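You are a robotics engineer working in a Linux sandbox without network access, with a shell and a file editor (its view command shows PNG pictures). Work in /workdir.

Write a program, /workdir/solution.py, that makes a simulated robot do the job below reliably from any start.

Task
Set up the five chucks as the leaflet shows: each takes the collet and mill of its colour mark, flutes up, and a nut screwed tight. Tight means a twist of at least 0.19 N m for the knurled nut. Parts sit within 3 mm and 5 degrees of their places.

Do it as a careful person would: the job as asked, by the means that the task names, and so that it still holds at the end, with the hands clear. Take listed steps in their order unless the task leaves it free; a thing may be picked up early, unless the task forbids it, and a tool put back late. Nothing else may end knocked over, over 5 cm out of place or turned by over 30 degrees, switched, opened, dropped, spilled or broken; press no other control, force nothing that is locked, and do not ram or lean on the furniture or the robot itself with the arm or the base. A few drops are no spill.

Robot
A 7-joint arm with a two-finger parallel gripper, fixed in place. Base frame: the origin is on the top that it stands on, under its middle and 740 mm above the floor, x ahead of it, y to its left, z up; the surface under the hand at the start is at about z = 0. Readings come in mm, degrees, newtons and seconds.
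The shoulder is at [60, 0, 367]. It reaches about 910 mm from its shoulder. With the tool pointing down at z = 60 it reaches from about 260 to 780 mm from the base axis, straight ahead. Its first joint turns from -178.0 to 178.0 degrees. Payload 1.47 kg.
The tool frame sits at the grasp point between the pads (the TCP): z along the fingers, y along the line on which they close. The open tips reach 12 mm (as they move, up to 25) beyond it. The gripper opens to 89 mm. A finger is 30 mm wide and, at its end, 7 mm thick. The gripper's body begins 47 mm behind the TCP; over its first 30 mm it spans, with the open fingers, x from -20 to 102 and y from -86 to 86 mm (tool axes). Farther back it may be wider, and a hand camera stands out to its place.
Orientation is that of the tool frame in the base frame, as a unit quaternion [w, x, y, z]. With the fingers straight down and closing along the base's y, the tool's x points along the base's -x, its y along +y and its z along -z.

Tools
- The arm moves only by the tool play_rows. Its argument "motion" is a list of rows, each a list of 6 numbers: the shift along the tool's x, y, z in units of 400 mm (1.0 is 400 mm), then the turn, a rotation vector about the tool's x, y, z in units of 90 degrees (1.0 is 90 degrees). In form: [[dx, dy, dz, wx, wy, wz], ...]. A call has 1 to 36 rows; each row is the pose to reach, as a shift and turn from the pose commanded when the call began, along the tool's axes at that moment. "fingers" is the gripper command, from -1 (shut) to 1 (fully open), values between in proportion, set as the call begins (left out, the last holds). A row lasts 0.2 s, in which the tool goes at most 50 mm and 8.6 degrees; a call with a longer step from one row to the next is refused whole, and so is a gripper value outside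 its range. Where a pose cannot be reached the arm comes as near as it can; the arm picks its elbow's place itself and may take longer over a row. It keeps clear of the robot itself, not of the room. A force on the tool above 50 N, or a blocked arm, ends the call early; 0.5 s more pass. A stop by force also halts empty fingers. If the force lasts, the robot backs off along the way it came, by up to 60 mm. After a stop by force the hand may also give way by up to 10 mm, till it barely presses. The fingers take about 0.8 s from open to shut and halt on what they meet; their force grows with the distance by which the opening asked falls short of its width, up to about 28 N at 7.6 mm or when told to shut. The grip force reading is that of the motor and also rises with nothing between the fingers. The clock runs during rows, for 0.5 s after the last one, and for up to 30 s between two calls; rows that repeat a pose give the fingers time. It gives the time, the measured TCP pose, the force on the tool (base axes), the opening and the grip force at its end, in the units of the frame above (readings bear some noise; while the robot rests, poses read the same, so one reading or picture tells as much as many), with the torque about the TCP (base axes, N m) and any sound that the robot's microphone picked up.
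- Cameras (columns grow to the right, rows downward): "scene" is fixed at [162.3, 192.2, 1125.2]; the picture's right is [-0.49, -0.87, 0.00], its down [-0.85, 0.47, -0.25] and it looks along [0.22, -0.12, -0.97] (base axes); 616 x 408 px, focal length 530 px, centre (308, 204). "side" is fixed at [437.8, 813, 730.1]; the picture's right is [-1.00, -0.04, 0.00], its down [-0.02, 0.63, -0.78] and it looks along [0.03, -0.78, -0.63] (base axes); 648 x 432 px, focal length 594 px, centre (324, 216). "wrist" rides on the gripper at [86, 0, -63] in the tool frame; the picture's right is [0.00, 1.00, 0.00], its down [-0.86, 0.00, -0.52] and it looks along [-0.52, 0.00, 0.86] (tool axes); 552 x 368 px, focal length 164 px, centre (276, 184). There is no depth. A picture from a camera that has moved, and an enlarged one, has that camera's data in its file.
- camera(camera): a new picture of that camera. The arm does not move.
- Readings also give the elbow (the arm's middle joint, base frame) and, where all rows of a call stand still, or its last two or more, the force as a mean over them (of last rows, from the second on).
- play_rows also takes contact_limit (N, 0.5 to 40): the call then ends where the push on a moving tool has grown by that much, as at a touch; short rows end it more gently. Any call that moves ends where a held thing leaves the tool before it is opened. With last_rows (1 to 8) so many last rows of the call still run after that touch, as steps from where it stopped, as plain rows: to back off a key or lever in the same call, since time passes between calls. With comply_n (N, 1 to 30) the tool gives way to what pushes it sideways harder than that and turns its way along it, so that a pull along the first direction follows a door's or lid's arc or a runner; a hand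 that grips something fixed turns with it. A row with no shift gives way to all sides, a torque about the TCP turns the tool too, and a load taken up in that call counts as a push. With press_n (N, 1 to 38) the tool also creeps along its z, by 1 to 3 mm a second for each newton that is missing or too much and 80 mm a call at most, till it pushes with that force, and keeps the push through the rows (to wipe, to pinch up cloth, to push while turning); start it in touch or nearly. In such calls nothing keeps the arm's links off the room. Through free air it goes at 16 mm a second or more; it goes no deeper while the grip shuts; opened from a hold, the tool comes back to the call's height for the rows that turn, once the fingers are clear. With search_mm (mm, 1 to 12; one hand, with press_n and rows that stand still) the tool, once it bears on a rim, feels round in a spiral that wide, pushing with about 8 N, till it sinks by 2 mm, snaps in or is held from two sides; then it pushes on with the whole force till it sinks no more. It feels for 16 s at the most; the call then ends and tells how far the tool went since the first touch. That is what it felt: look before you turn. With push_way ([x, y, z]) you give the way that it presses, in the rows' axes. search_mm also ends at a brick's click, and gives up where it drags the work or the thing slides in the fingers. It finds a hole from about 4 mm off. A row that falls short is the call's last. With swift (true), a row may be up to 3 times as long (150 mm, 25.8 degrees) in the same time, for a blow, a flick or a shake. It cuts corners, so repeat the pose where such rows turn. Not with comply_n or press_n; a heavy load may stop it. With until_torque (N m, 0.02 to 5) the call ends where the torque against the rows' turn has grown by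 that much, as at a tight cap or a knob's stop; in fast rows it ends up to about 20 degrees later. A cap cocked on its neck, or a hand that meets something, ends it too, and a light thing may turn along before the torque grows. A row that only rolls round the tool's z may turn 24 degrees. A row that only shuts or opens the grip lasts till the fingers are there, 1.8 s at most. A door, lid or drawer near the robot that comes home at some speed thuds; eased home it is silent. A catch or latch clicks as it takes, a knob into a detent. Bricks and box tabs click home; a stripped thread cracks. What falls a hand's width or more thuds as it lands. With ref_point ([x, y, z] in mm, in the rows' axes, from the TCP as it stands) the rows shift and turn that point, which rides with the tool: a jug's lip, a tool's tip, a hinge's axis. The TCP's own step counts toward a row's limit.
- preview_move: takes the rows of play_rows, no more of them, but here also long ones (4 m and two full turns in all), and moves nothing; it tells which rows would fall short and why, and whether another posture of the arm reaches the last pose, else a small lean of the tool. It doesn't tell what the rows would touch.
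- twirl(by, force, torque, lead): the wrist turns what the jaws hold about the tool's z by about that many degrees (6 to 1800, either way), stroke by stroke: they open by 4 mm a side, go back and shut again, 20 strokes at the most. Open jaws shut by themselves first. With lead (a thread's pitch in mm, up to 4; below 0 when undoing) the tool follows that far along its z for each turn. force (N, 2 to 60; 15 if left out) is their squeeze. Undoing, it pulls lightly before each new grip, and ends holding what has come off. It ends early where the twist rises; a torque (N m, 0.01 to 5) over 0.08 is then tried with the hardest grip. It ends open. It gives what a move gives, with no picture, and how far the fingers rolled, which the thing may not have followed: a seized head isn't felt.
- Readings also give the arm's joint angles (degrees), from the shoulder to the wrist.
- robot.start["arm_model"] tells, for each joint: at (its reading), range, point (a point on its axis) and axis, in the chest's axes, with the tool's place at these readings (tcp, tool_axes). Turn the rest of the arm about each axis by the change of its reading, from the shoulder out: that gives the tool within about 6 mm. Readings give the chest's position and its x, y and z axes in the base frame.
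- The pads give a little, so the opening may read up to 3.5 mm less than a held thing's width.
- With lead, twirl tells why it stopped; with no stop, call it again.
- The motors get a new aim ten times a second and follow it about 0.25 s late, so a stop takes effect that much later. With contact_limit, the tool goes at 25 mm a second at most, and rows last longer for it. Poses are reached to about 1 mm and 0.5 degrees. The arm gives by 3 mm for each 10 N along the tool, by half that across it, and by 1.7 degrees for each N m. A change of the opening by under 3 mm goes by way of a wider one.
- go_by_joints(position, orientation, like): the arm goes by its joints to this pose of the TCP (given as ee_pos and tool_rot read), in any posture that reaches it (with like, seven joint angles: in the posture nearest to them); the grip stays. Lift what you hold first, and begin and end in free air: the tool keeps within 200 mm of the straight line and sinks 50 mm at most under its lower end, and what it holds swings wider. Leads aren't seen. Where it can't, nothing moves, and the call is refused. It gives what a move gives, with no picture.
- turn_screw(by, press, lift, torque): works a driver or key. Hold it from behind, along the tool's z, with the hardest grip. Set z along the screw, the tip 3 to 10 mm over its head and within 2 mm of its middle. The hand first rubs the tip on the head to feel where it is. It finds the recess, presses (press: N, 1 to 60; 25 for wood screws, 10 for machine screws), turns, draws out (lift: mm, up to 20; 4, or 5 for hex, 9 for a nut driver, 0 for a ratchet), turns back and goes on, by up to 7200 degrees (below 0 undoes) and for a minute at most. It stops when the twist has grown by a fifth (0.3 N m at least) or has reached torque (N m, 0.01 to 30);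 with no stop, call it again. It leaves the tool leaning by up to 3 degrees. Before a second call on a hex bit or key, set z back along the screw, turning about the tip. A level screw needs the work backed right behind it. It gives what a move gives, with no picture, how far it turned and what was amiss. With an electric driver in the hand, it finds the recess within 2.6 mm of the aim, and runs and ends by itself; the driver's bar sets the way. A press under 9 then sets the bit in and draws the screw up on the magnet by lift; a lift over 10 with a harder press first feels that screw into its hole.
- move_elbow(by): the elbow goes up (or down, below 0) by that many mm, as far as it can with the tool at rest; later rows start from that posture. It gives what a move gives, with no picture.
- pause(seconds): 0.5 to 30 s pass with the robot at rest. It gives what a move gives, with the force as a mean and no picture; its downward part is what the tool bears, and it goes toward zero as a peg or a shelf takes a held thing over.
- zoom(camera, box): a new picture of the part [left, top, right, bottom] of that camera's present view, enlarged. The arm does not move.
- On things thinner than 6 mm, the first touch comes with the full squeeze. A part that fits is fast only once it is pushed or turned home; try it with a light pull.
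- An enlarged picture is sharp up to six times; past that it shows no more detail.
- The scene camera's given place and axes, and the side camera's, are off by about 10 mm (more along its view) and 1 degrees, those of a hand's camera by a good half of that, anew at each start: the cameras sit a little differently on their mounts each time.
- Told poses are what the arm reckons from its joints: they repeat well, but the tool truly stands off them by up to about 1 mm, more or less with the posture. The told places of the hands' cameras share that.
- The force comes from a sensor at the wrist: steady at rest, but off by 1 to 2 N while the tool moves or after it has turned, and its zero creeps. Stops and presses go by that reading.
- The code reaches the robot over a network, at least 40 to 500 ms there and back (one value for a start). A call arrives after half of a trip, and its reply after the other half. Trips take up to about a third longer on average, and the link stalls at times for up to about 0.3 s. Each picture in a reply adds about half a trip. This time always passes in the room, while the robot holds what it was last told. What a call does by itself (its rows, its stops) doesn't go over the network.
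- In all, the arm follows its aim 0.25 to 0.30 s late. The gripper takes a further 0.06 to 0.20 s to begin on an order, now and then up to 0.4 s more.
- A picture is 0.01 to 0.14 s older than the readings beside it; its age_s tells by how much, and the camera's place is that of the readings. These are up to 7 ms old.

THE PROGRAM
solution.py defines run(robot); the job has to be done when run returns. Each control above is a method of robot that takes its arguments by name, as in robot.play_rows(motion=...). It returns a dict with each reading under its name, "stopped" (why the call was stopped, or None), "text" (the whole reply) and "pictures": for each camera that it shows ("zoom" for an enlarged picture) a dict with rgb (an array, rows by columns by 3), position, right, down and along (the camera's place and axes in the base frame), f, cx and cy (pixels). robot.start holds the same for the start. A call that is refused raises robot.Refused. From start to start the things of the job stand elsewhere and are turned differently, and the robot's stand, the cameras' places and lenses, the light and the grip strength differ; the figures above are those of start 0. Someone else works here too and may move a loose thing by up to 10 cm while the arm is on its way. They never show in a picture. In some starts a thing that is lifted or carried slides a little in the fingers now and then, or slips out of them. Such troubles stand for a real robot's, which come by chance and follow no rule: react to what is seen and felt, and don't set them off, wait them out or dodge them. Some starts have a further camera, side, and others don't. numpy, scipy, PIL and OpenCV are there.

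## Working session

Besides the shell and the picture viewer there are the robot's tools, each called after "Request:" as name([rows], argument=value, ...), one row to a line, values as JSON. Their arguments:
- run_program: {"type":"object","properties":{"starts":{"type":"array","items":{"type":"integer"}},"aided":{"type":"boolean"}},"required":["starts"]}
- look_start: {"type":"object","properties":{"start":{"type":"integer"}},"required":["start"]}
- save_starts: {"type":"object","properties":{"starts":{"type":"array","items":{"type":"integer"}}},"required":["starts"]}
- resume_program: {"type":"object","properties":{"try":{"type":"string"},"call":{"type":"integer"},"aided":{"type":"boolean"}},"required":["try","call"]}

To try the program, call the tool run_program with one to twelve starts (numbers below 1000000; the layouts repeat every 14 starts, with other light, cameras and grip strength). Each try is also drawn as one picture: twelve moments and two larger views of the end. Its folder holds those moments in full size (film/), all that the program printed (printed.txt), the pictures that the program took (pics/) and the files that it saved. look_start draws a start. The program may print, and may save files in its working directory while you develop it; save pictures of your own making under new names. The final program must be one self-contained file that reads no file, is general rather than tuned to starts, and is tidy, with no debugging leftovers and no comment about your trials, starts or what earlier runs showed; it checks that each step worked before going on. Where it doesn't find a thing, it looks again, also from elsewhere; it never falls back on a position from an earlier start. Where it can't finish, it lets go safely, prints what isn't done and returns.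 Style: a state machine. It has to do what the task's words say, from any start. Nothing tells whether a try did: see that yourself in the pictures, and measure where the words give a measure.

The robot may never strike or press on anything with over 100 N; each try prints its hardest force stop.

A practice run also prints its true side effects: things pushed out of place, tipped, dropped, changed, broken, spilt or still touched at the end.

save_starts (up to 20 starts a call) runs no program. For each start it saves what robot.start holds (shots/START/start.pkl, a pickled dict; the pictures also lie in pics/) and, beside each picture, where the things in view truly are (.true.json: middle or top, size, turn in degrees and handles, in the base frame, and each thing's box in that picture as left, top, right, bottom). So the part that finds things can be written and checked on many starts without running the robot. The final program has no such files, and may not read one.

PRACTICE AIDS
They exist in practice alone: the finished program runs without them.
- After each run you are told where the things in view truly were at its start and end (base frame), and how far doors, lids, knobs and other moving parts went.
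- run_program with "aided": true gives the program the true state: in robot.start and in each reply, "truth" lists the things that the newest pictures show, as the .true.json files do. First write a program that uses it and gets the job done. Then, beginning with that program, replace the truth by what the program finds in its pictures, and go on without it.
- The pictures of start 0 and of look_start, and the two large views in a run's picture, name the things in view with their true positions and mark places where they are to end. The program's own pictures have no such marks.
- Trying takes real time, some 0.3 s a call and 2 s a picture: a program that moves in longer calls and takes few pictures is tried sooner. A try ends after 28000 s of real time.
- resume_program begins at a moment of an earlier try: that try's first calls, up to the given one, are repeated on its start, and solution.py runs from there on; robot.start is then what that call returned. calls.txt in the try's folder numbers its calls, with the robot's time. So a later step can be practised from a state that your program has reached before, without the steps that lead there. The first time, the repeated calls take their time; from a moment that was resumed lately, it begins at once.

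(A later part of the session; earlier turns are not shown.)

```bash
cd /workdir/dev; cat src/70_parts*
```

```text
# ------------------------------------------------------------------- parts

ASKEW, LYING = 5., 50.  # tilts of a part
STEEP = 56.             # the most lean with which the hand can stand a part on the mat


def facing(frames, eye):
    """The frames of round parts, turned about their axes so that x faces the eye."""
    x, y, _ = np.moveaxis(((eye - frames.p)[..., None, :] @ frames.R)[..., 0, :], -1, 0)
    return Frame(frames.p, frames.R @ rot(2, bearing(y, x)))


def arc(radius, z, half_angle, count):
    return rot(2, np.linspace(-half_angle, half_angle, count)) @ [radius, 0, z]


def round_edge(points, inside, shade):
    return Edge(points, unit(np.cross(UP, points)), np.broadcast_to(inside, points.shape), shade)


def outline(view, frame, rings, shade):
    """The outline, in a view, of a stack of rings given as radius and height."""
    points = np.concatenate([circle(radius, z, 72) for radius, z in rings])
    pixels = np.clip(view.project(frame.points(points)), -1e4, 1e4).astype(np.float32)
    return round_edge(points[cv2.convexHull(pixels, returnPoints=False)[:, 0]], points.mean(0), shade)


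def flanks(view, frame, radius, heights, shade):
    """The two sides of a cylinder whose frame faces the view."""
    reach = np.degrees(np.arccos(min(1, radius / max(frame.local(view.camera.p)[0], 1))))
    points = np.concatenate([arc(radius, z, reach, 2) for z in heights])
    return Edge(points, np.broadcast_to(UP, points.shape), points * UP, shade)


def drum(radius, bottom, top, scale):
    """The outline of a short cylinder seen from above its +x side, scaled about its middle."""
    ring = circle(radius, 0, 16)
    ring[:, 2] = -np.sign(ring[:, 0].round()) * (top - bottom) / 2
    return scale * ring + UP * (top + bottom) / 2


def tones_along(view, frames, lines, screens):
    """The tones at the points of lines on round parts that face the view, and whether they are in sight."""
    points = facing(frames, view.camera.p).points(lines.reshape(-1, 3))
    tones = tones_of(sample(view.rgb, view.project(points)))
    return tones.reshape(points.shape[:-2] + lines.shape), view.sees(points.mean(-2), screens)


class Part:
    """A round part. Its frame is at its foot, with z up its axis."""
    kind = ""
    radius = height = 0.
    flat = 90.  # its tilt when it lies on its side
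    wobble = 2.  # how far off a guess at its tilt may be
    mark = 0.   # how far above its foot lies the middle of what the camera goes by
    tips = 0.   # how far above its foot the fingertips hold it
    shifts = (0, 3.5)  # by how much higher they may hold it
    lift = 0.   # the rise that frees it from a hole or a peg
    seat = 0.   # the height of its foot when it is set into a chuck
    entry = 0.  # the height at which its foot first comes near what is on the chuck
    spare = 22.  # how far over that it is brought, since it may have slid down in the fingers

    def __init__(self, colour):
        self.colour = colour
        self.shades = [shade_of(colour)]
        self.frame = None
        self.last = None  # where its mark was when it was lost
        self.done = False
        self.failures = self.parkings = 0
        self.misses = []  # where the hand has tried in vain to grip it
        self.turned = 0.

    def __str__(self):
        return f"{self.kind} of the {self.colour} chuck"

    def rims(self, frame, margin=0.):
        """Points that enclose the part at this frame."""
        radius = self.radius + margin
        return frame.points(np.r_[circle(radius, -margin, 8), circle(radius, self.height + margin, 8)])

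    def solid(self):
        return Solid.cylinder(self.frame, self.radius, 0, self.height)

    def spheres(self, frame):
        """Spheres that stand in for the part at this frame."""
        return np.c_[frame.points(self.shape[:, :3]), self.shape[:, 3]]

    def on_chuck(self):
        return self.frame.p[2] > 55 and self.tilt() < LYING

    def tilt(self):
        return angle_between(self.frame.z, UP) if self.frame else 0.

    def lose(self):
        if self.frame:
            self.frame, self.last = None, self.frame.point(UP * self.mark)

    def grip(self, lean=0., higher=0.):
        """The tool's frame in the part's; a positive lean raises the camera's side.

        On a part that has fallen over, the fingers' lowest corners stay just over the ground.
        """
        axes, tip, tilt = rot(1, -lean) @ rot(0, 180), tip_reach(2 * self.radius), self.tilt()
        if tilt < LYING or self.kind == "nut" and abs(lean) < STEEP:
            height, on_pad = self.tips + higher - lean ** 2 / 800, [-np.clip(lean / 4, -7, 7), 0, tip]
        else:
            height = self.tips + higher + 5.5
            slope, tilt = np.radians([lean - np.sign(lean) * tilt, tilt])
            ground = self.radius * np.sin(tilt) + (self.height - height) * abs(np.cos(tilt))
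            within = min(6, (ground - .7) / (np.cos(slope) + abs(np.sin(slope))))
            on_pad = [(within - 15) * np.sign(slope.round(1)), 0, tip - within]
        return Frame(UP * height - axes @ on_pad, axes)

    def rest(self, tilt, yaw=0.):
        """Its frame when it stands, or lies at this tilt, on the ground with its mark over the origin."""
        axes = rot(2, yaw) @ rot(1, tilt)
        return Frame(UP * (self.radius if tilt else self.mark) - axes[:, 2] * self.mark, axes)

    def rests(self):
        return [self.rest(0)] + [self.rest(self.flat, yaw) for yaw in range(0, 360, 15)]

    def tipped(self, frame, tilt):
        """The frame turned about the mark by a rotation vector."""
        return frame @ Frame(UP * self.mark, turn(tilt)) @ Frame(-UP * self.mark)

    def score(self, views, frames, screens=(), pattern=None, doubt=.002):
        """How much the views look as if the part were at each of the frames.

        A pattern is the points that have the part's shade, and those round them that do not.
        doubt is the weight of a view that shows nothing, which is counted in as well.
        """
        total, seen = 0., doubt
        for view in views:
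            turned, mark = facing(frames, view.camera.p), frames.point(UP * self.mark)
            toward = view.camera.p - mark
            size = self.mark_size(angle_between(toward, frames.z)) * view.focal / length(toward)
            weight = view.sees(mark, screens) * np.minimum(size / 12, 1) ** 2
            pixels = [view.project(turned.points(points)) for points in pattern or self.pattern]
            within, around = (np.array([sample(view.mask(shade), at).mean(-1) for shade in self.shades])
                              for at in pixels)
            total = total + weight * ((within - around) / (.7 * within + .3)).max(0)
            seen = seen + weight
        return total / seen

    def mark_size(self, slant):
        """How large what the camera goes by looks from this far off the axis."""
        return 2 * self.radius

    def spot(self, views, frames, reach, pitch, screens=(), doubt=.002):
        """The best fit among the frames, shifted level by up to reach; with its score."""
        steps = np.arange(-reach, reach + .1, pitch)
        shifts = grid(steps, steps, [0])
        tried = Frame(np.concatenate([frame.p + shifts for frame in frames]),
                      np.repeat([frame.R for frame in frames], len(shifts), 0))
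        scores = self.score(views, tried, screens, doubt=doubt)
        return tried.pick(scores.argmax()), scores.max()

    def refit(self, views, frame):
        yaw = 2 if angle_between(frame.z, UP) > ASKEW else .01
        return self.fit(views, frame, (3, 3, .01, yaw, .01))

    def locate(self, views, frame, reach):
        """Where the part rests, within reach of frame."""
        spotted, score = self.spot(views, [frame], reach, 1)
        (frame, share), (moved, moved_share) = self.refit(views, frame), self.refit(views, spotted)
        if moved_share > share + .1:
            frame, share = moved, moved_share
        note("locate", self.kind, self.colour, frame, score, share)
        if min(score, share) < .35 and share < .6:
            raise Trouble(f"the {self} is not where it was")
        return frame

    def locate_held(self, views, frame):
        """Where the part is in the fingers, in which it may have slid."""
        slides = np.arange(self.height + 7 - self.tips)
        scores = self.score(views, Frame(frame.p - np.outer(slides, UP), np.tile(frame.R, (len(slides), 1, 1))))
        slid = slides[np.argmax(scores > scores.max() - .2)]
        fitted, share = self.fit(views, frame, (1, 1, .01, .01, .01))
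        if slid or length(fitted.p - frame.p) > 2.5:
            loose, loose_share = self.fit(views, frame.moved(-UP * slid), (4, 4, 4, 5, 5), rounds=2)
            if loose_share > share + .15:
                fitted, share = loose, loose_share
        note("held", self.kind, self.colour, frame, fitted, slid, scores.max(), share, scores[0])
        return fitted if share > .35 else frame

    def seated(self, views, seat):
        """Whether the views show the part at its seat on the chuck."""
        fitted, share = self.refit(views, seat)
        note("seated", self.colour, self.score(views, fitted), share, fitted.p - seat.p)
        return share > .42 and length(fitted.p - seat.p) < 3.5

    def contrast(self, views, frames, screens):
        """How clearly the views show the two smooth sides of the part's body at each of the frames."""
        radii, heights = self.body.T
        lines = np.array([[np.c_[0 * radii, side * (radii + out), heights] for side in (-1, 1)]
                          for out in (-1.5, .7, 2.5)])
        total, seen = 0., .1
        for view in views:
            tones, weight = tones_along(view, frames, lines, screens)
            inside, outside, beyond = np.moveaxis(tones, -4, 0)
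            step = length(inside - outside)[..., 1:]
            noise = length(np.diff(inside, axis=-2)) + length(outside - beyond)[..., 1:] / 2
            total = total + weight * ((step - noise) / (step + noise + .15)).mean((-1, -2))
            seen = seen + weight
        return total / seen

    def likeness(self, views, frames, screens):
        return self.score(views, frames, screens) + self.contrast(views, frames, screens)

    def guess(self, views, marks, tilts, screens):
        """The likeliest frame with a tilt in this range, by a random search that begins at the marks."""
        chance = np.random.default_rng(0)
        poses = np.c_[marks, chance.uniform((0, tilts[0]), (360, tilts[1]), (len(marks), 2))]
        for spread in .7 ** np.arange(8):
            axes = rot(2, poses[:, 3]) @ rot(1, np.clip(poses[:, 4], *tilts))
            frames = Frame(poses[:, :3] - self.mark * axes[..., 2], axes)
            best = np.argsort(-self.likeness(views, frames, screens))[:60]
            poses = chance.normal(np.repeat(poses[best], 15, 0), spread * np.array([2, 2, 2, 12, 12]))
            poses[::5, 3:] = 180 + poses[::5, 3:] * [1, -1]
        return frames.pick(best[0])

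    def examine(self, views, near, solids, screens):
        """How the part rests near a point, going by close views, and how sure that is.

        The solids begin with the bench's top, the block's base and its chucks. A pose is doubted
        if it floats, or sinks into one of these; only a standing part may reach into a chuck.
        """
        places = near + grid(*[np.arange(-54, 55, 3)] * 3)
        nearness = np.exp(-(length(places - near) / 30) ** 2) * (distance_to(solids, places) > 2)
        odds = (votes(views, self.shades[:1], places, screens)[0] + .1) ** 4 * nearness + 1e-12
        chance = np.random.default_rng(0)
        marks = chance.normal(chance.choice(places, 8000, p=odds / odds.sum()), self.radius / 3)
        upright, flat, inverted, askew = (self.guess(views, marks, tilts, screens) for tilts in
                                          ((0, 0), (self.flat, self.flat), (180, 180), (ASKEW, 180)))
        fixed, free = (.01, .01), (self.wobble, self.wobble)
        tipped = [self.tipped(upright, tilt) for tilt in circle(2 * self.wobble, 0, 4) if self.wobble > ASKEW]
        fits = []
        for frame, turns, doubt in [(upright, fixed, 0), (flat, (1, .01), 0), (inverted, fixed, .1),
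                                    *((frame, free, .2) for frame in [askew] + tipped)]:
            frame, share = self.fit(views, frame, (3, 3, 3, *turns), screens, reach=3, rounds=2)
            doubt += .4 * (gap(frame, self.shape, solids[:2 if abs(frame.z[2]) > .6 else 12]) < -6)
            doubt += .25 * (gap(frame, self.shape, solids) > 10)
            fits.append((frame, share + self.likeness(views, frame, screens) / 3 - doubt))
            note("guess", frame, self.score(views, frame, screens), share, self.contrast(views, frame, screens))
        note("examine", self.kind, self.colour, *max(fits, key=itemgetter(1)), 0, near, len(views))
        return max(fits, key=itemgetter(1))

    def fit(self, views, frame, spread, screens=(), reach=4, rounds=1):
        """The frame fitted to the part's edges, and the share of them that fit.

        spread is how far it may be off along the base's axes and in its two tilts.
        """
        mark = frame.point(UP * self.mark)
        views = [view for view in views if self.mark_size(angle_between(view.camera.p - mark, frame.z)) > 3] or views

        def placed(values):
            return self.tipped(frame, [*values[3:], 0]).moved(values[:3])

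        def sightings(values):
            frames = [facing(placed(values), view.camera.p) for view in views]
            return [(view, view.camera, f, partial(self.edges, view, f)) for view, f in zip(views, frames)]

        values, share = align(np.zeros(5), np.array(spread), sightings, np.linspace(reach, 1, 4), screens)
        if rounds > 1:
            return self.fit(views, placed(values), spread, screens, reach, rounds - 1)
        return placed(values), share


class Collet(Part):
    kind = "collet"
    radius, height, flat, wobble = 16., 40., 81.5, 15.
    mark, tips, lift, seat, entry = 34., 27., 20., 62., 92.
    shape = beads(UP * 10, UP * 29, 12, 15)
    pattern = drum(16, 30, 37, .8), drum(16, 30, 37, 1.25)
    body = np.linspace((10.8, 2), (14.5, 27), 10)

    def edges(self, view, frame):
        shade, slant = self.shades[0], angle_between(view.camera.p - frame.point(UP * self.height), frame.z)
        if slant < 55:
            bore = arc(Mill.SIZES[self.colour][0] / 2 + .5, 39.5, 60, 15)
            return [outline(view, frame, ((16, 30), (16, 35), (12, 40)), shade),
                    round_edge(bore, bore * [2, 2, 1], shade)]
        ends = np.r_[arc(16, 30, 70, 15), arc(12 * np.sign(slant - 90), 40, 65, 11)]
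        return [round_edge(ends, ends * [1, 1, 0] + UP * self.mark, shade),
                flanks(view, frame, 16, (31.5, 32.5, 33.5), shade)]


class Mill(Part):
    kind = "mill"
    mark, tips, lift, seat, entry, spare = 46.5, 54., 32., 62., 102., 42.
    SIZES = {"red": (12, 83), "yellow": (8, 72), "green": (16, 92), "blue": (10, 76), "white": (14, 86)}

    def __init__(self, colour):
        super().__init__(colour)
        diameter, self.height = self.SIZES[colour]
        self.radius = diameter / 2
        self.shape = np.c_[grid([0], [0], np.linspace(4, self.height - 4, 9)), np.full(9, self.radius)]
        self.shifts = (0, 3.5, self.height - 64, -16, -34, -50)
        self.body = np.linspace((self.radius, 2), (self.radius, 38), 13)

    @cached_property
    def pattern(self):
        r = self.radius
        beyond = np.r_[grid([r], [0], (28, 35, 58, 65)), grid([0], (-r - 4, r + 4), (44, 49))]
        return np.r_[arc(r, 44, 45, 3), arc(r, 49, 45, 3)], beyond

    def seated(self, views, seat):
        """The band merges with the collet, but seen steeply the flutes stand out against it."""
        views = [view for view in views if angle_between(view.camera.p - seat.point(UP * self.mark), UP) < 34]
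        pattern = [np.concatenate([arc(self.radius, z, 40, 5) for z in zs]) for zs in ((44, 47, 50), (56, 58, 60))]
        score = self.score(views, seat, pattern=pattern)
        note("seated", self.colour, score)
        return score > .3

    def likeness(self, views, frames, screens):
        """Over the band a mill is fluted, and under it smooth."""
        lines = np.array([[arc(self.radius, self.mark + side * z, 35, 3) for z in range(8, 25, 2)] for side in (1, -1)])
        total, seen = 0., .1
        for view in views:
            tones, weight = tones_along(view, frames, lines, screens)
            flutes, shank = np.moveaxis(np.median(length(np.diff(tones, axis=-3)), (-1, -2)), -1, 0)
            total = total + weight * (flutes - shank) / (flutes + shank + .05)
            seen = seen + weight
        return super().likeness(views, frames, screens) + total / seen - .6

    def mark_size(self, slant):
        return np.minimum(2 * self.radius, 11 * np.sin(np.radians(slant)))

    def edges(self, view, frame):
        r, shade = self.radius + .3, self.shades[0]
        return [round_edge(np.r_[arc(r, 41, 50, 9), arc(r, 52, 50, 9)], [r, 0, self.mark], shade),
                flanks(view, frame, r, np.linspace(43, 50, 7), shade)]


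class Nut(Part):
    kind = "nut"
    radius, height = 27., 22.
    mark, tips, lift, seat, entry = 11., 11., 12., 85., 154.
    shape = np.c_[circle(16, 11, 10), np.full(10, 11)]
    pattern = drum(27, 0, 20, .87), drum(27, 0, 20, 1.17)
    body = np.linspace((27, 2), (27, 17), 4)

    def __init__(self, colour):
        super().__init__(colour)
        self.shades = [DARK, DARK + " pale"]  # its top may mirror a lamp

    def rests(self):
        return [self.rest(0)]

    def locate_held(self, views, frame):
        """A nut does not stand out against the fingers and the block; it is set by feel."""
        return frame

    def refit(self, views, frame):
        """A nut may rest askew, with one side on a peg or an edge."""
        level = super().refit(views, frame)
        tilted = self.fit(views, level[0], (3, 3, 3, 5, 5))
        return tilted if angle_between(tilted[0].z, UP) > ASKEW and tilted[1] > level[1] else level

    def edges(self, view, frame):
        bore, face = (13.2, 22) if frame.local(view.camera.p)[2] > self.mark else (22.3, 0)
        return [outline(view, frame, ((27, 0), (27, 19), (24, 22)), "darker"),
                round_edge(circle(bore, face, 32), UP * face, "any")]


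def changes(views, former_views, bench, known):
    """Points at which the bench looks other than it did, apart from the known places; the clearest first."""
    sheets = np.stack([spots(bench.top, 4, z) for z in (10, 35, 60, 85, 110)])
    shown, seen = np.zeros(sheets.shape[:-1]), .7
    for view, former in product(views, former_views):
        if length(view.camera.p - former.camera.p) + length(view.centre - former.centre) < 6:
            change = view.change(former)
            for points in known:
                view.blot(change, points)
            in_sight = view.sees(sheets, bench.screens)
            shown, seen = shown + in_sight * sample(change, view.project(sheets)), seen + in_sight
    strength = np.stack([cv2.GaussianBlur(sheet, (0, 0), 2.5) for sheet in shown / seen])
    strength[distance_to(block_solids(bench.block), sheets) < 0] = 0
    found = []
    while strength.max() > .04 and len(found) < 4:
        found.append(sheets.reshape(-1, 3)[strength.argmax()])
        note("change", found[-1], strength.max())
        strength[length((sheets - found[-1])[..., :2]) < 50] = 0
    return found


def peaks(image, sheet, size, count):
    """The points of a sheet at which an image has its strongest patches of about this size."""
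    response = cv2.GaussianBlur(image, (0, 0), size) - cv2.GaussianBlur(image, (0, 0), 2 * size)
    top = (response >= cv2.dilate(response, np.ones((9, 9)))) & (response > .02)
    return sheet[top][np.argsort(-response[top])[:count]]


class Finder:
    """Looks for loose parts in the views of a survey."""

    def __init__(self, views, bench):
        self.views, self.bench = views, bench
        self.screens = bench.covers()
        self.seeds, self.found = {}, {}

    def leads(self, part):
        """Scores and frames at which the part may be, the likeliest first."""
        looks = part.kind, part.shades[0]
        if looks not in self.found:
            self.found[looks] = self.candidates(part)
        return self.found[looks]

    def places(self, part):
        """Where the views agree that there is something of the part's shade."""
        shade = part.shades[0]
        if shade not in self.seeds:
            self.seeds[shade] = []
            for z in (12, 35, 51):
                sheet = spots(self.bench.top, 3, z)
                image = votes(self.views, [shade], sheet, self.screens)[0]
                self.seeds[shade] += list(peaks(image, sheet, 6 if part.kind == "nut" else 2.5, 20))
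        return self.seeds[shade] + [hole + UP * part.mark for hole in self.bench.holes()]

    def candidates(self, part):
        found, fixtures = [], block_solids(self.bench.block) + self.bench.leaflet[:1] + STAND
        for seed in self.places(part):
            level = self.bench.level(seed)
            views = [view for view in self.views if view.sees(seed, self.screens) > 0]
            frames = [rest.moved([*seed[:2], level]) for rest in part.rests()]
            if part.kind != "nut" and any(length(hole - seed * [1, 1, 0]) < 10 for hole in self.bench.holes()):
                frames[0] = Frame.flat(*seed[:2], z=5)
            frames = [frame for frame in frames if abs(frame.point(UP * part.mark)[2] - seed[2]) < 13]
            if frames and views:
                frame, _ = part.spot(views, frames, 6, 3, self.screens, doubt=.25)
                frame, score = part.spot(views, [frame], 4, 1, self.screens, doubt=.25)
                score -= .2 * (angle_between(frame.z, UP) > LYING) + .15 * (level > 30)
                if score > .1 and gap(frame, part.shape, fixtures) > -4:
                    found.append((score, frame))
        distinct = []
        for score, frame in sorted(found, key=lambda entry: -entry[0]):
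            if all(length(frame.point(UP * part.mark) - other.point(UP * part.mark)) > 35 for _, other in distinct):
                distinct.append((score, frame))
        return distinct
```

```bash
cd /workdir/dev; cat src/80_plan*; cat src/40_motion*
```

```text
# ---------------------------------------------------------------- planning

LEANS = (0, -10, 10, -20, 20, -30, 30, -38, 38, -45, 45, -52, 52)
FINGER_ROOM = 12.
MOST_ROLL = 148.
EASY_REACH = 450.
# Ways out from a grasp, each as a shift and a step back along the fingers.
BACKWARD = [(0, 0, 0, 60)]
UPWARD = [(0, 0, 45, 30), (0, 0, 80, 0)]
SIDEWAYS = [(*way, 0) for way in circle(60, 25, 8)]


class Plan(NamedTuple):
    """A row of tool poses, and the posture in which to begin it."""
    cost: float
    path: list = None
    posture: np.ndarray = None
    stroke: float = 0.


class Transfer(NamedTuple):
    """How to pick a part up, and whether it is only to be parked for a better grip."""
    pick: Plan
    opening: float
    parking: bool


NO_PLAN = Plan(np.inf)
cost_of = attrgetter("cost")


def posture_cost(q):
    swivel = np.sin(np.radians(q[..., 1])) * np.sin(np.radians(q[..., 2]))
    stretch = np.maximum(52 - q[..., 3], 0)
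    cramp = np.maximum(25 - joint_margin(q), 0)
    return ((swivel / .4) ** 2 + (q[..., 2] / 80) ** 2 + (q[..., 4] / 60) ** 2 + (q[..., 6] / 110) ** 4
            + (stretch / 6) ** 2 + (cramp / 10) ** 2)


def usable(q):
    return (joint_margin(q) > 8) & (q[..., 3] > 38) & (np.abs(q[..., 2]) < 115)


def crowding(gaps, least, ample):
    """A cost that grows as a gap shrinks from ample, and is endless under least."""
    return np.where(gaps < least, np.inf, 4 * (np.maximum(ample - gaps, 0) / (ample - least)) ** 2)


def hand_cost(tools, spheres, solids):
    """For each option, how closely the hand passes the solids in any of its poses."""
    doubt = np.clip(-spheres[:, 2] - 72, 0, 6)
    centres = np.stack([tool.points(spheres[:, :3]) for tool in tools])
    middle = centres.mean((0, 1, 2))
    extent = length(centres - middle).max() + 60
    cost = np.zeros(centres.shape[1])
    for solid in solids:
        if solid.distance(middle) < extent:
            gaps = solid.distance(centres).min(0) - spheres[:, 3]
            cost += np.where(gaps.min(1) < 1, np.inf, 2 * crowding((gaps - doubt).min(1), -5, 14))
    return cost


def choose(tools, costs, solids, stroke=0.):
    """The best of several rows of tool poses, with a posture that can follow it.

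    tools lists, for each step, the poses of all options. With a stroke, the last
    joint must be free to turn on by that much at the last step.
    """
    options = np.flatnonzero(np.isfinite(costs))
    rolls = np.arange(-MOST_ROLL, MOST_ROLL - stroke, 1.5)
    last = tools[-1].pick(options)
    qs = postures(Frame(last.p[:, None], last.R[:, None]), rolls).reshape(-1, 7)
    options = np.repeat(options, 4 * len(rolls))
    kept = np.flatnonzero(usable(qs))
    kept = kept[link_frames(qs[kept])[3].p[:, 2] > 290]
    kept = kept[::len(kept) // 3000 * 2 + 1]
    options, chain = options[kept], [qs[kept]]
    for tool in tools[-2::-1]:
        chain.insert(0, nearest_posture(tool.pick(options), chain[0]))
    chain = np.stack(chain, 1)
    smooth = (length(np.diff(link_frames(chain)[3].p, axis=1)) < 170).all(1)
    cost = costs[options] + posture_cost(chain + np.eye(7)[6] * stroke / 2).max(1)
    order = np.flatnonzero(usable(chain).all(1) & smooth)
    order = order[np.argsort(cost[order])]
    turning = np.outer(np.arange(30, stroke + 1, 30), np.eye(7)[6])
    best = NO_PLAN
    for i in range(0, len(order), 150):
        batch = order[i:i + 150]
        if cost[batch[0]] >= best.cost:
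            break
        frames = link_frames(np.concatenate([chain[batch], chain[batch, -1:] + turning], 1))
        total = (cost[batch] + crowding(self_gap(frames).min(1), 2, 25)
                 + crowding(arm_gap(frames, solids).min(1), 10, 40))
        k = batch[total.argmin()]
        if total.min() < best.cost:
            best = Plan(total.min(), [tool.pick(options[k]) for tool in tools], chain[k, 0], stroke)
    return best


def round_about(frame, grip, pitch):
    """The tool's poses for a grip on a part at frame, all round the part's axis."""
    angles = np.arange(0, 360, pitch)
    return frame @ Frame(np.zeros((len(angles), 3)), rot(2, angles)) @ grip


def step_back(tools, grip):
    """A camera that looks down a standing part's axis is drawn back, to see the part's side too."""
    return tools.moved(-70 * unit(tools.z * [1, 1, 0]) * (np.minimum(grip.R[2, 0], tools.R[:, 2, :1]) > .25))


def behind_finger(tools, point, opening):
    """Whether a finger hides the point from the camera."""
    finger = Solid(Frame.flat(0, 0), (-17, opening / 2, -50), (17, opening / 2 + 17, tip_reach(opening)))
    return np.any([hides(finger, WRIST_CAMERA.p, tools.inverse().point(point) * [1, side, 1]) for side in (1, -1)], 0)


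def lowest_tip(part, grip):
    """How far above a held part's foot the fingers end."""
    return grip.points(grid((-15, 15), [0], [tip_reach(2 * part.radius)]))[:, 2].min()


def plan_pick(part, grip, solids, slack=0):
    """The path runs: look, hover, lifted, grasp. Slack lets the hand pass that much closer."""
    width = 2 * part.radius
    empty = np.r_[hand_spheres(width + FINGER_ROOM - slack), finger_spheres(width)]
    laden = hand_spheres(width, part.spheres(grip.inverse()) - [0, 0, 0, 3])
    for spheres in (empty, laden):
        spheres[spheres[:, 2] < -30, 3] -= slack
    if part.tilt() > LYING:  # the fingertips may brush the ground
        solids = [solid._replace(frame=solid.frame.moved(-3 * UP)) for solid in solids]
    grasps = round_about(facing(part.frame, part.frame.p + [1, 0, 1e3]), grip, 3.75)
    level = np.abs(grasps.R[:, 2, 1]) < (.05 if part.tilt() > LYING else .3) + slack / 10
    free = np.flatnonzero(level & np.isfinite(hand_cost([grasps], empty, solids)))
    lift = max(part.lift, part.entry + 8 - part.frame.p[2]) if part.on_chuck() else part.lift
    over = max(lift, part.height + 3 - lowest_tip(part, grip))
    best = NO_PLAN
    for extra, rise, exits in ((0, lift, BACKWARD), (1, lift, UPWARD), (3, over, SIDEWAYS)):
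        if len(free) and extra + 4 < best.cost:
            grasp, exits = grasps.pick(np.repeat(free, len(exits))), np.tile(exits, (len(free), 1))
            lifted = grasp.moved(UP * rise)
            passed = [lifted.moved(share * (exits[:, :3] - grasp.z * exits[:, 3:])) for share in (0, .3, .6, 1)]
            look = step_back(passed[-1], grip)
            costs = extra + hand_cost([look, grasp] + passed, empty, solids) + hand_cost(passed, laden, solids) / 4
            costs += 6 * behind_finger(look, part.frame.point(UP * part.mark), width + FINGER_ROOM - slack)
            costs += 6 * sum(length(grasp.p - miss) < 12 for miss in part.misses)
            best = min(best, choose([look, passed[-1], lifted, grasp], costs, solids), key=cost_of)
    return best


def plan_place(part, grip, target, rise, solids, strokes=(0,)):
    """The path runs: look, hover, release."""
    release = round_about(target, grip, 7.5)
    hover = release.moved(UP * rise)
    look = step_back(hover, grip)
    width = 2 * part.radius
    spheres = np.r_[hand_spheres(width + FINGER_ROOM - 2), finger_spheres(width)]
    best = NO_PLAN
    for extra, stroke in enumerate(strokes):
        if extra < best.cost:
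            poses = [look] + [release.moved(UP * rise * share) for share in (0, .3, .6, 1)]
            poses += [release @ Frame(UP * 4.5, rot(2, roll)) for roll in np.arange(0, stroke + 1, 7.5) if stroke]
            plan = choose([look, hover, release], extra + hand_cost(poses, spheres, solids), solids, stroke)
            best = min(best, plan, key=cost_of)
    return best


def release_height(part, grip):
    """The height of a part's foot at which the fingers let go of it over a chuck."""
    return part.seat if part.kind == "nut" else max(part.seat, part.entry + 2.5 - lowest_tip(part, grip))


def plan_insert(part, grip, chuck, solids):
    foot = release_height(part, grip)
    if foot > part.entry - 8:
        return NO_PLAN
    strokes = (240, 180, 120, 90, 60) if part.kind == "nut" else (0,)
    return plan_place(part, grip, chuck.moved(UP * foot), part.entry + part.spare - foot, solids, strokes)


def parking_places(near, bench, solids):
    """Free spots of the mat, the handiest first."""
    places = spots(bench.top, 20, 15).reshape(-1, 3)
    others = [solid for solid in solids if solid is not bench.top]
    room = np.min([distance_to(others, places), distance_to(others, places + UP * 90) - 20, bench.inset(places)], 0)
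    strain = np.maximum(np.abs(reach_of(places) - EASY_REACH) - 140, 0)
    cost = length(places - near) + 8 * np.maximum(90 - room, 0) + 5 * strain
    for _ in range(8):
        place = places[np.where(room > 50, cost, np.inf).argmin()] * [1, 1, 0]
        yield place
        cost[length(places - place) < 90] = np.inf


def can_stand(part, grip):
    return angle_between(-grip.z, UP) < STEEP and lowest_tip(part, grip) > -3


def plan_park(part, grip, upright, places, solids):
    """A plan to stand or lay a part at one of the places, such that it is easy to pick up again."""
    parked = copy(part)
    if upright:
        tilt, yaws, lean, short = 0, [0], 0, max(2 - lowest_tip(part, grip), 0)
    else:
        tilt, yaws, lean, short = part.flat, (180, 135, 225, 90, 270), -45, 15
    for place, yaw in product(places, yaws):
        parked.frame = part.rest(tilt, azimuth_of(place) + yaw).moved(place)
        plan = plan_place(part, grip, parked.frame.moved(UP * short), 50, solids)
        if plan.path and plan_pick(parked, parked.grip(lean), solids).path:
            return plan
    return NO_PLAN


def grips(part):
    """The leans and heights at which a part may be gripped, each with a cost."""
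    tilt = part.tilt()
    for higher, slope in product(part.shifts, LEANS):
        cost = 3.7 * np.sqrt(abs(higher))
        if tilt < LYING:
            yield slope, higher, cost + (slope / 18) ** 2 + 2 * bool(slope)
        else:
            for lean in (slope - tilt, slope + tilt):
                if abs(lean) < 146:
                    yield lean, higher, cost + (slope / 40) ** 2


def plan_transfer(part, bench, solids):
    """The best way to pick a part up such that it can also be set down; None if there is none."""
    chuck = bench.chuck(part.colour)
    if part.kind == "nut" and not plan_insert(part, Nut(part.colour).grip(), chuck, solids).path:
        raise Trouble(f"the hand cannot get at the {part.colour} chuck")
    options = [(cost + (24 if part.kind == "nut" and abs(lean) > STEEP else 12), lean, higher, True)
               for lean, higher, cost in grips(part)]
    options += [(cost, lean, higher, False) for lean, higher, cost in grips(part)
                if (lean == 0 and part.tilt() < ASKEW if part.kind == "nut" else abs(lean) < 62)]
    for slack in (0, 3, 6):
        best, least, picks = None, np.inf, {}
        for cost, lean, higher, parking in sorted(options):
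            if cost >= least:
                break
            grip = part.grip(lean, higher)
            pick = picks[lean, higher] = picks.get((lean, higher)) or plan_pick(part, grip, solids, slack)
            if cost + pick.cost < least and not (parking and best and not best.parking and part.kind != "nut"):
                if parking:
                    places = parking_places(part.frame.p, bench, solids)
                    place = plan_park(part, grip, can_stand(part, grip), places, solids)
                else:
                    place = plan_insert(part, grip, chuck, solids)
                if place.path:
                    best, least = Transfer(pick, 2 * part.radius + FINGER_ROOM - slack, parking), cost + pick.cost
                    note("option", lean, higher, slack, parking, least)
        if best:
            return best
    return None


def plan_nudge(part, solids):
    """A plan to roll a part out of a tight spot with the shut fingers. The path runs: hover, touch, end."""
    tilt = np.radians(part.tilt())
    over_mark = min(part.radius / (np.sin(tilt) + 1e-6), part.height - part.mark if np.cos(tilt) > .7 else np.inf,
                    part.mark if np.cos(tilt) < -.7 else np.inf)
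    heading, roll, _ = grid(bearing(*part.frame.z[1::-1]) + np.arange(0, 360, 30), (0, 180), [0]).T
    ways, axes = rot(2, heading)[..., 0], rot(2, heading + roll) @ rot(0, 180)
    touch = part.frame.point(UP * part.mark) + UP * (over_mark + tip_reach(0)) + ways * max(16.2 - part.radius, 0)
    path = [Frame(touch + shift, axes) for shift in (UP * 50 + ways * 10, 0, ways * 30)]
    lengthwise = np.abs(ways @ part.frame.z)
    free = (gap(part.frame.moved(ways * 25 + UP * 4), part.shape, solids) > 1) & (lengthwise < .6)
    costs = hand_cost([tool.moved(ways * 4) for tool in path], hand_spheres(0), solids)
    return choose(path, np.where(free, costs + 30 * lengthwise, np.inf), solids)


def plan_shove(part, bench, solids):
    """A plan to push a lying part lengthwise out of a gap with the shut fingers. The path runs: hover, start, end."""
    ends = part.spheres(part.frame)[[0, -1]]
    raised = [solid for solid in solids if solid.frame.p[2] + solid.high[2] > ends[:, 2].min()]
    roll, lean, cant = grid((0, 90, 180, 270), about(0, 20, 2), about(0, 10, 3)).T
    face, runs = grid(np.linspace(-15, 15, 7), (-7, 0, 7), [tip_reach(0)]), np.arange(20, 200, 10)
    best = NO_PLAN
    for askew, backward in product(about(0, 3, 7), (0, 1)):
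        course = rot(2, bearing(*part.frame.z[1::-1]) + askew + 180 * backward)
        way, rear, radius = course[:, 0], ends[backward, :3], ends[backward, 3]
        moved = part.frame.moved(grid(runs, (0, -20, 20), [0]).reshape(3, -1, 3) @ course.T)
        room = np.where(bench.inset(moved.p) > 60, gap(moved, part.shape, raised), -np.inf)
        free = runs[(room.max(0) > 15) & (np.minimum.accumulate(room[0]) > -4)]
        if len(free) and abs(askew) + free[0] / 20 < best.cost:
            axes = course @ rot(2, roll) @ rot(1, lean) @ rot(0, 180 + cant)
            tips = face @ transposed(axes)
            lowest = tips[..., 2:] < tips[..., 2:].min(1, keepdims=True) + .5
            shifts = grid([0], np.linspace(-12, 12, 9), (3 - radius, radius - 4.5)) @ course.T
            origins = shifts[:, None] - (tips * lowest).sum(1) / lowest.sum(1)
            miss = length(np.cross(origins[:, :, None] + tips, way)).min(-1).ravel()
            start = Frame(rear - 22 * way + origins.reshape(-1, 3), np.tile(axes, (len(shifts), 1, 1)))
            start, miss = start.pick(miss < radius - 2), miss[miss < radius - 2]
            path = [start.moved(-50 * start.z)] + [start.moved(way * run) for run in np.linspace(0, free[0] + 22, 10)]
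            costs = hand_cost(path, hand_spheres(0), solids) + hand_cost(path[:2], hand_spheres(0), [part.solid()])
            costs += miss + abs(askew) + free[0] / 20
            best = min(best, choose(path[:2] + path[-1:], costs, solids), key=cost_of)
    return best


def plan_look(points, distance, slants, headings, rolls, solids, screens):
    """A plan to aim the camera at the points, past the screens.

    Its line of sight is off the vertical by one of the slants, toward one of the
    headings; the camera's side of the hand is turned to one of the rolls.
    """
    slant, heading, roll = grid(slants, headings, rolls).T
    axes = rot(2, heading) @ rot(1, -slant) @ rot(2, roll - heading) @ rot(1, -20) @ rot(0, 180)
    tools = Frame(points.mean(0) - axes @ (WRIST_CAMERA.p + distance * rot(1, -20)[:, 2]), axes)
    eyes = tools.point(WRIST_CAMERA.p)[:, None]
    hidden = np.any([hides(screen, eyes, points) for screen in screens], 0).mean(1)
    costs = crowding(gap(tools, hand_spheres(WIDE), solids), 25, 60) + np.where(hidden > .7, np.inf, 20 * hidden)
    costs += ((slant - slants[0]) / 10) ** 2 + ((heading - headings[0]) / 25) ** 2 + ((roll - rolls[0]) / 20) ** 2
    return choose([tools], costs, solids)


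# ------------------------------------------------------------------ motion

class Space(NamedTuple):
    """What a move has to keep clear of, and the spheres of the hand that moves.

    toll gives, for places of the tool, how dear it is to pass there.
    """
    things: list
    walls: list
    hand: np.ndarray
    toll: Callable = None

    def gaps(self, q):
        """The clearances from the things, from the walls and from the robot itself."""
        frames = link_frames(q)
        return np.stack([np.minimum(gap(frames[6], self.hand, solids), arm_gap(frames, solids) - 8)
                         for solids in (self.things, self.walls)] + [self_gap(frames)], -1)

    def tolls(self, qs):
        return self.toll(tool_at(qs).p) if self.toll else np.ones(len(qs))


class Router:
    """Finds a cheap chain of straight joint moves from one posture to another."""
    MARGINS = np.array([25., 10., 12.])
    WEIGHTS = np.array([1, 1, .8, .8, .5, .5, .3])
    HALT = 15.  # a stopover costs as much as a move by so many degrees

    def __init__(self, space, start, goal):
        self.space, self.start, self.goal = space, start, goal
        self.ends = [(tool_at(q).p, space.gaps(q)) for q in (start, goal)]

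    def clear(self, qs):
        place = tool_at(qs).p
        need = self.MARGINS
        for end, gaps in self.ends:
            need = np.minimum(need, gaps - 3 + .06 * length(place - end)[:, None])
        return (self.space.gaps(qs) >= need).all(-1)

    def leg_cost(self, a, b):
        qs = np.linspace(a, b, int(np.abs(b - a).max() / 2.5) + 3)[1:-1]
        if not (self.clear(qs[::5]).all() and self.clear(qs).all()):
            return np.inf
        return (length((b - a) * self.WEIGHTS) + self.HALT) * self.space.tolls(qs).mean()

    def stopovers(self):
        """Postures by which a route may go."""
        stops, chance = [], np.random.default_rng(0)
        for share in (0, .3, .7, 1):
            between = self.start + share * (self.goal - self.start)
            tool = tool_at(between)
            heights = np.array([tool.p[2], 130, 215, 260, 340]) - tool.p[2]
            shifts = grid((120, 0, -80, -180), (0, -100, 100), heights) @ rot(2, azimuth_of(tool.p)).T
            stops += [nearest_posture(tool.moved(shift), between) for shift in shifts]
            stops += [plain_posture(azimuth_of(tool.p), reach, height, lean, between[6])
                      for reach, height, lean in product((330, 430, 530), (130, 230, 330, 430), (0, 25))]
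            stops += list(between + chance.normal(0, 12, (75, 7)) / self.WEIGHTS)
        stops = np.array(stops)
        stops = stops[joint_margin(stops) > 5]
        return stops[self.clear(stops)]

    def find(self):
        """Takes every leg for clear until it is on the cheapest route, and only then tests it."""
        direct = self.leg_cost(self.start, self.goal)
        if direct < np.inf and not self.space.toll:
            return [self.start, self.goal]
        stops = np.r_[[self.start, self.goal], self.stopovers()]
        tolls = self.space.tolls(stops)
        costs = .55 * (length((stops - stops[:, None]) * self.WEIGHTS) + self.HALT) * (tolls + tolls[:, None])
        np.fill_diagonal(costs, 0)
        tested = costs == 0
        for _ in range(2500):
            route = cheapest_route(costs, 5)
            a, b = next((leg for leg in zip(route, route[1:]) if not tested[leg]), (0, 0))
            if a == b:
                break
            tested[[a, b], [b, a]], costs[[a, b], [b, a]] = True, self.leg_cost(stops[a], stops[b])
        if a != b or not route:
            raise NoWay("there is no clear route")
        return list(stops[route])


def cheapest_route(costs, legs):
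    """The stops on the cheapest way from the first to the second, in at most so many legs; may be none."""
    totals, ways = costs[1], []
    for _ in range(legs - 1):
        sums = costs + totals
        ways.insert(0, sums.argmin(1))
        totals = sums[np.arange(len(costs)), ways[0]]
    route = [0]
    for way in ways:
        route.append(way[route[-1]])
    return list(dict.fromkeys(route + [1])) if totals[0] < np.inf else []


def short_legs(a, b):
    """Splits a joint move until the tool stays near the straight line on each leg."""
    place = tool_at(np.linspace(a, b, 11)).p
    stray = length(place - np.linspace(place[0], place[-1], 11)).max()
    sink = min(place[0, 2], place[-1, 2]) - place[:, 2].min()
    if stray < 140 and sink < 30:
        return [b]
    return short_legs(a, (a + b) / 2) + short_legs((a + b) / 2, b)


class Arm:
    """The robot's controls, with the latest readings and the commanded pose."""

    def __init__(self, robot):
        self.robot = robot
        self.joint_errors = np.zeros(7)
        self.read(robot.start)
        self.aim = self.tool

    def read(self, reply):
        self.reply = reply
        axes = Rotation.from_quat(np.roll(reply["tool_rot"], -1)).as_matrix()
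        self.told = Frame(np.array(reply["ee_pos"], float), axes)
        self.readings = np.array(reply["joint angles"], float)
        self.tool = drift(self.readings, self.joint_errors) @ self.told
        self.q = self.readings + self.joint_errors
        self.opening = reply["opening"]
        self.torque = np.array(reply["wrist_torque"], float)

    def cramped(self):
        return "out of reach" in self.reply["text"]

    def call(self, control, goal, **arguments):
        """Runs a control that is to end at goal, and tells whether it got there."""
        try:
            self.read(getattr(self.robot, control)(**arguments))
        except self.robot.Refused as refusal:
            raise NoWay(f"{control} was refused: {refusal}") from None
        halted = self.reply["stopped"] or "stopped" in self.reply["text"] or self.cramped()
        arrived = not halted and length(self.tool.p - goal.p) < 6
        self.aim = goal if arrived else self.tool
        return arrived

    def line(self, goal, step=35., turn_step=8., opening=None, **options):
        """Moves the tool straight to goal, by at most step and turn_step a row."""
        change = self.aim.inverse() @ goal
        shift, twist = change.p, turn_of(change.R)
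        count = int(np.clip(np.ceil(max(length(shift) / step, length(twist) / turn_step)), 1, 36))
        rows = np.outer(np.arange(1, count + 1) / count, np.r_[shift / 400, twist / 90])
        if opening is not None:
            options["fingers"] = float(np.clip(opening / 44.4 - 1, -1, 1))
        return self.call("play_rows", goal, motion=rows.tolist(), **options)

    def move(self, goal, **options):
        if not self.line(goal, **options):
            raise Trouble(f"a straight move ended early ({self.reply['stopped']})")

    def roll(self, angle, step, lead=0., **options):
        """Turns the tool about its z, advancing by lead a turn; gives how far it turned."""
        start, joint = self.aim, self.q[6]
        shares = np.linspace(0, 1, int(np.ceil(abs(angle) / step)) + 1)[1:]
        goal = start @ Frame(UP * lead * angle / 360, rot(2, angle))
        rows = np.outer(shares, [0, 0, lead * angle / 360 / 400, 0, 0, angle / 90])
        if not self.call("play_rows", goal, motion=rows.tolist(), **options):
            x, y, _ = self.tool.R[:, 0] @ start.R
            angle = self.q[6] - joint + wrap(bearing(y, x) - self.q[6] + joint)
            self.aim = start @ Frame(UP * lead * angle / 360, rot(2, angle))
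        return angle

    def grip(self, opening):
        self.line(self.aim, opening=opening)

    def feel_down(self, width):
        """Presses down and feels round in a spiral until what is held sinks in."""
        self.call("play_rows", self.aim, motion=[[0] * 6] * 10, press_n=5, search_mm=min(width, 8),
                  push_way=(-UP @ self.aim.R).tolist())
        self.aim = self.tool

    def rest(self):
        self.call("pause", self.aim, seconds=.5)

    def go_by_joints(self, start, goal):
        """Goes from one posture to the next; a move that is refused is made in halves, and at last by rows."""
        told = tool_at(goal - self.joint_errors)
        quaternion = np.roll(Rotation.from_matrix(told.R).as_quat(), 1)
        try:
            arrived = self.call("go_by_joints", tool_at(goal), position=told.p.tolist(),
                                orientation=quaternion.tolist(), like=goal.tolist())
            return arrived or not self.reply["stopped"] and self.call("pause", tool_at(goal), seconds=1)
        except NoWay:
            if np.abs(goal - start).max() < 12:
                return self.line(tool_at(goal))
            return self.go_by_joints(start, (start + goal) / 2) and self.go_by_joints((start + goal) / 2, goal)

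    def travel(self, goal, space):
        """Goes to the posture goal, clear of everything in space."""
        stops = Router(space, self.q, goal).find()
        for a, b in zip(stops, stops[1:]):
            for q in short_legs(a, b):
                if not self.go_by_joints(self.q, q):
                    raise Trouble(f"a move by the joints ended early ({self.reply['stopped']})")
```

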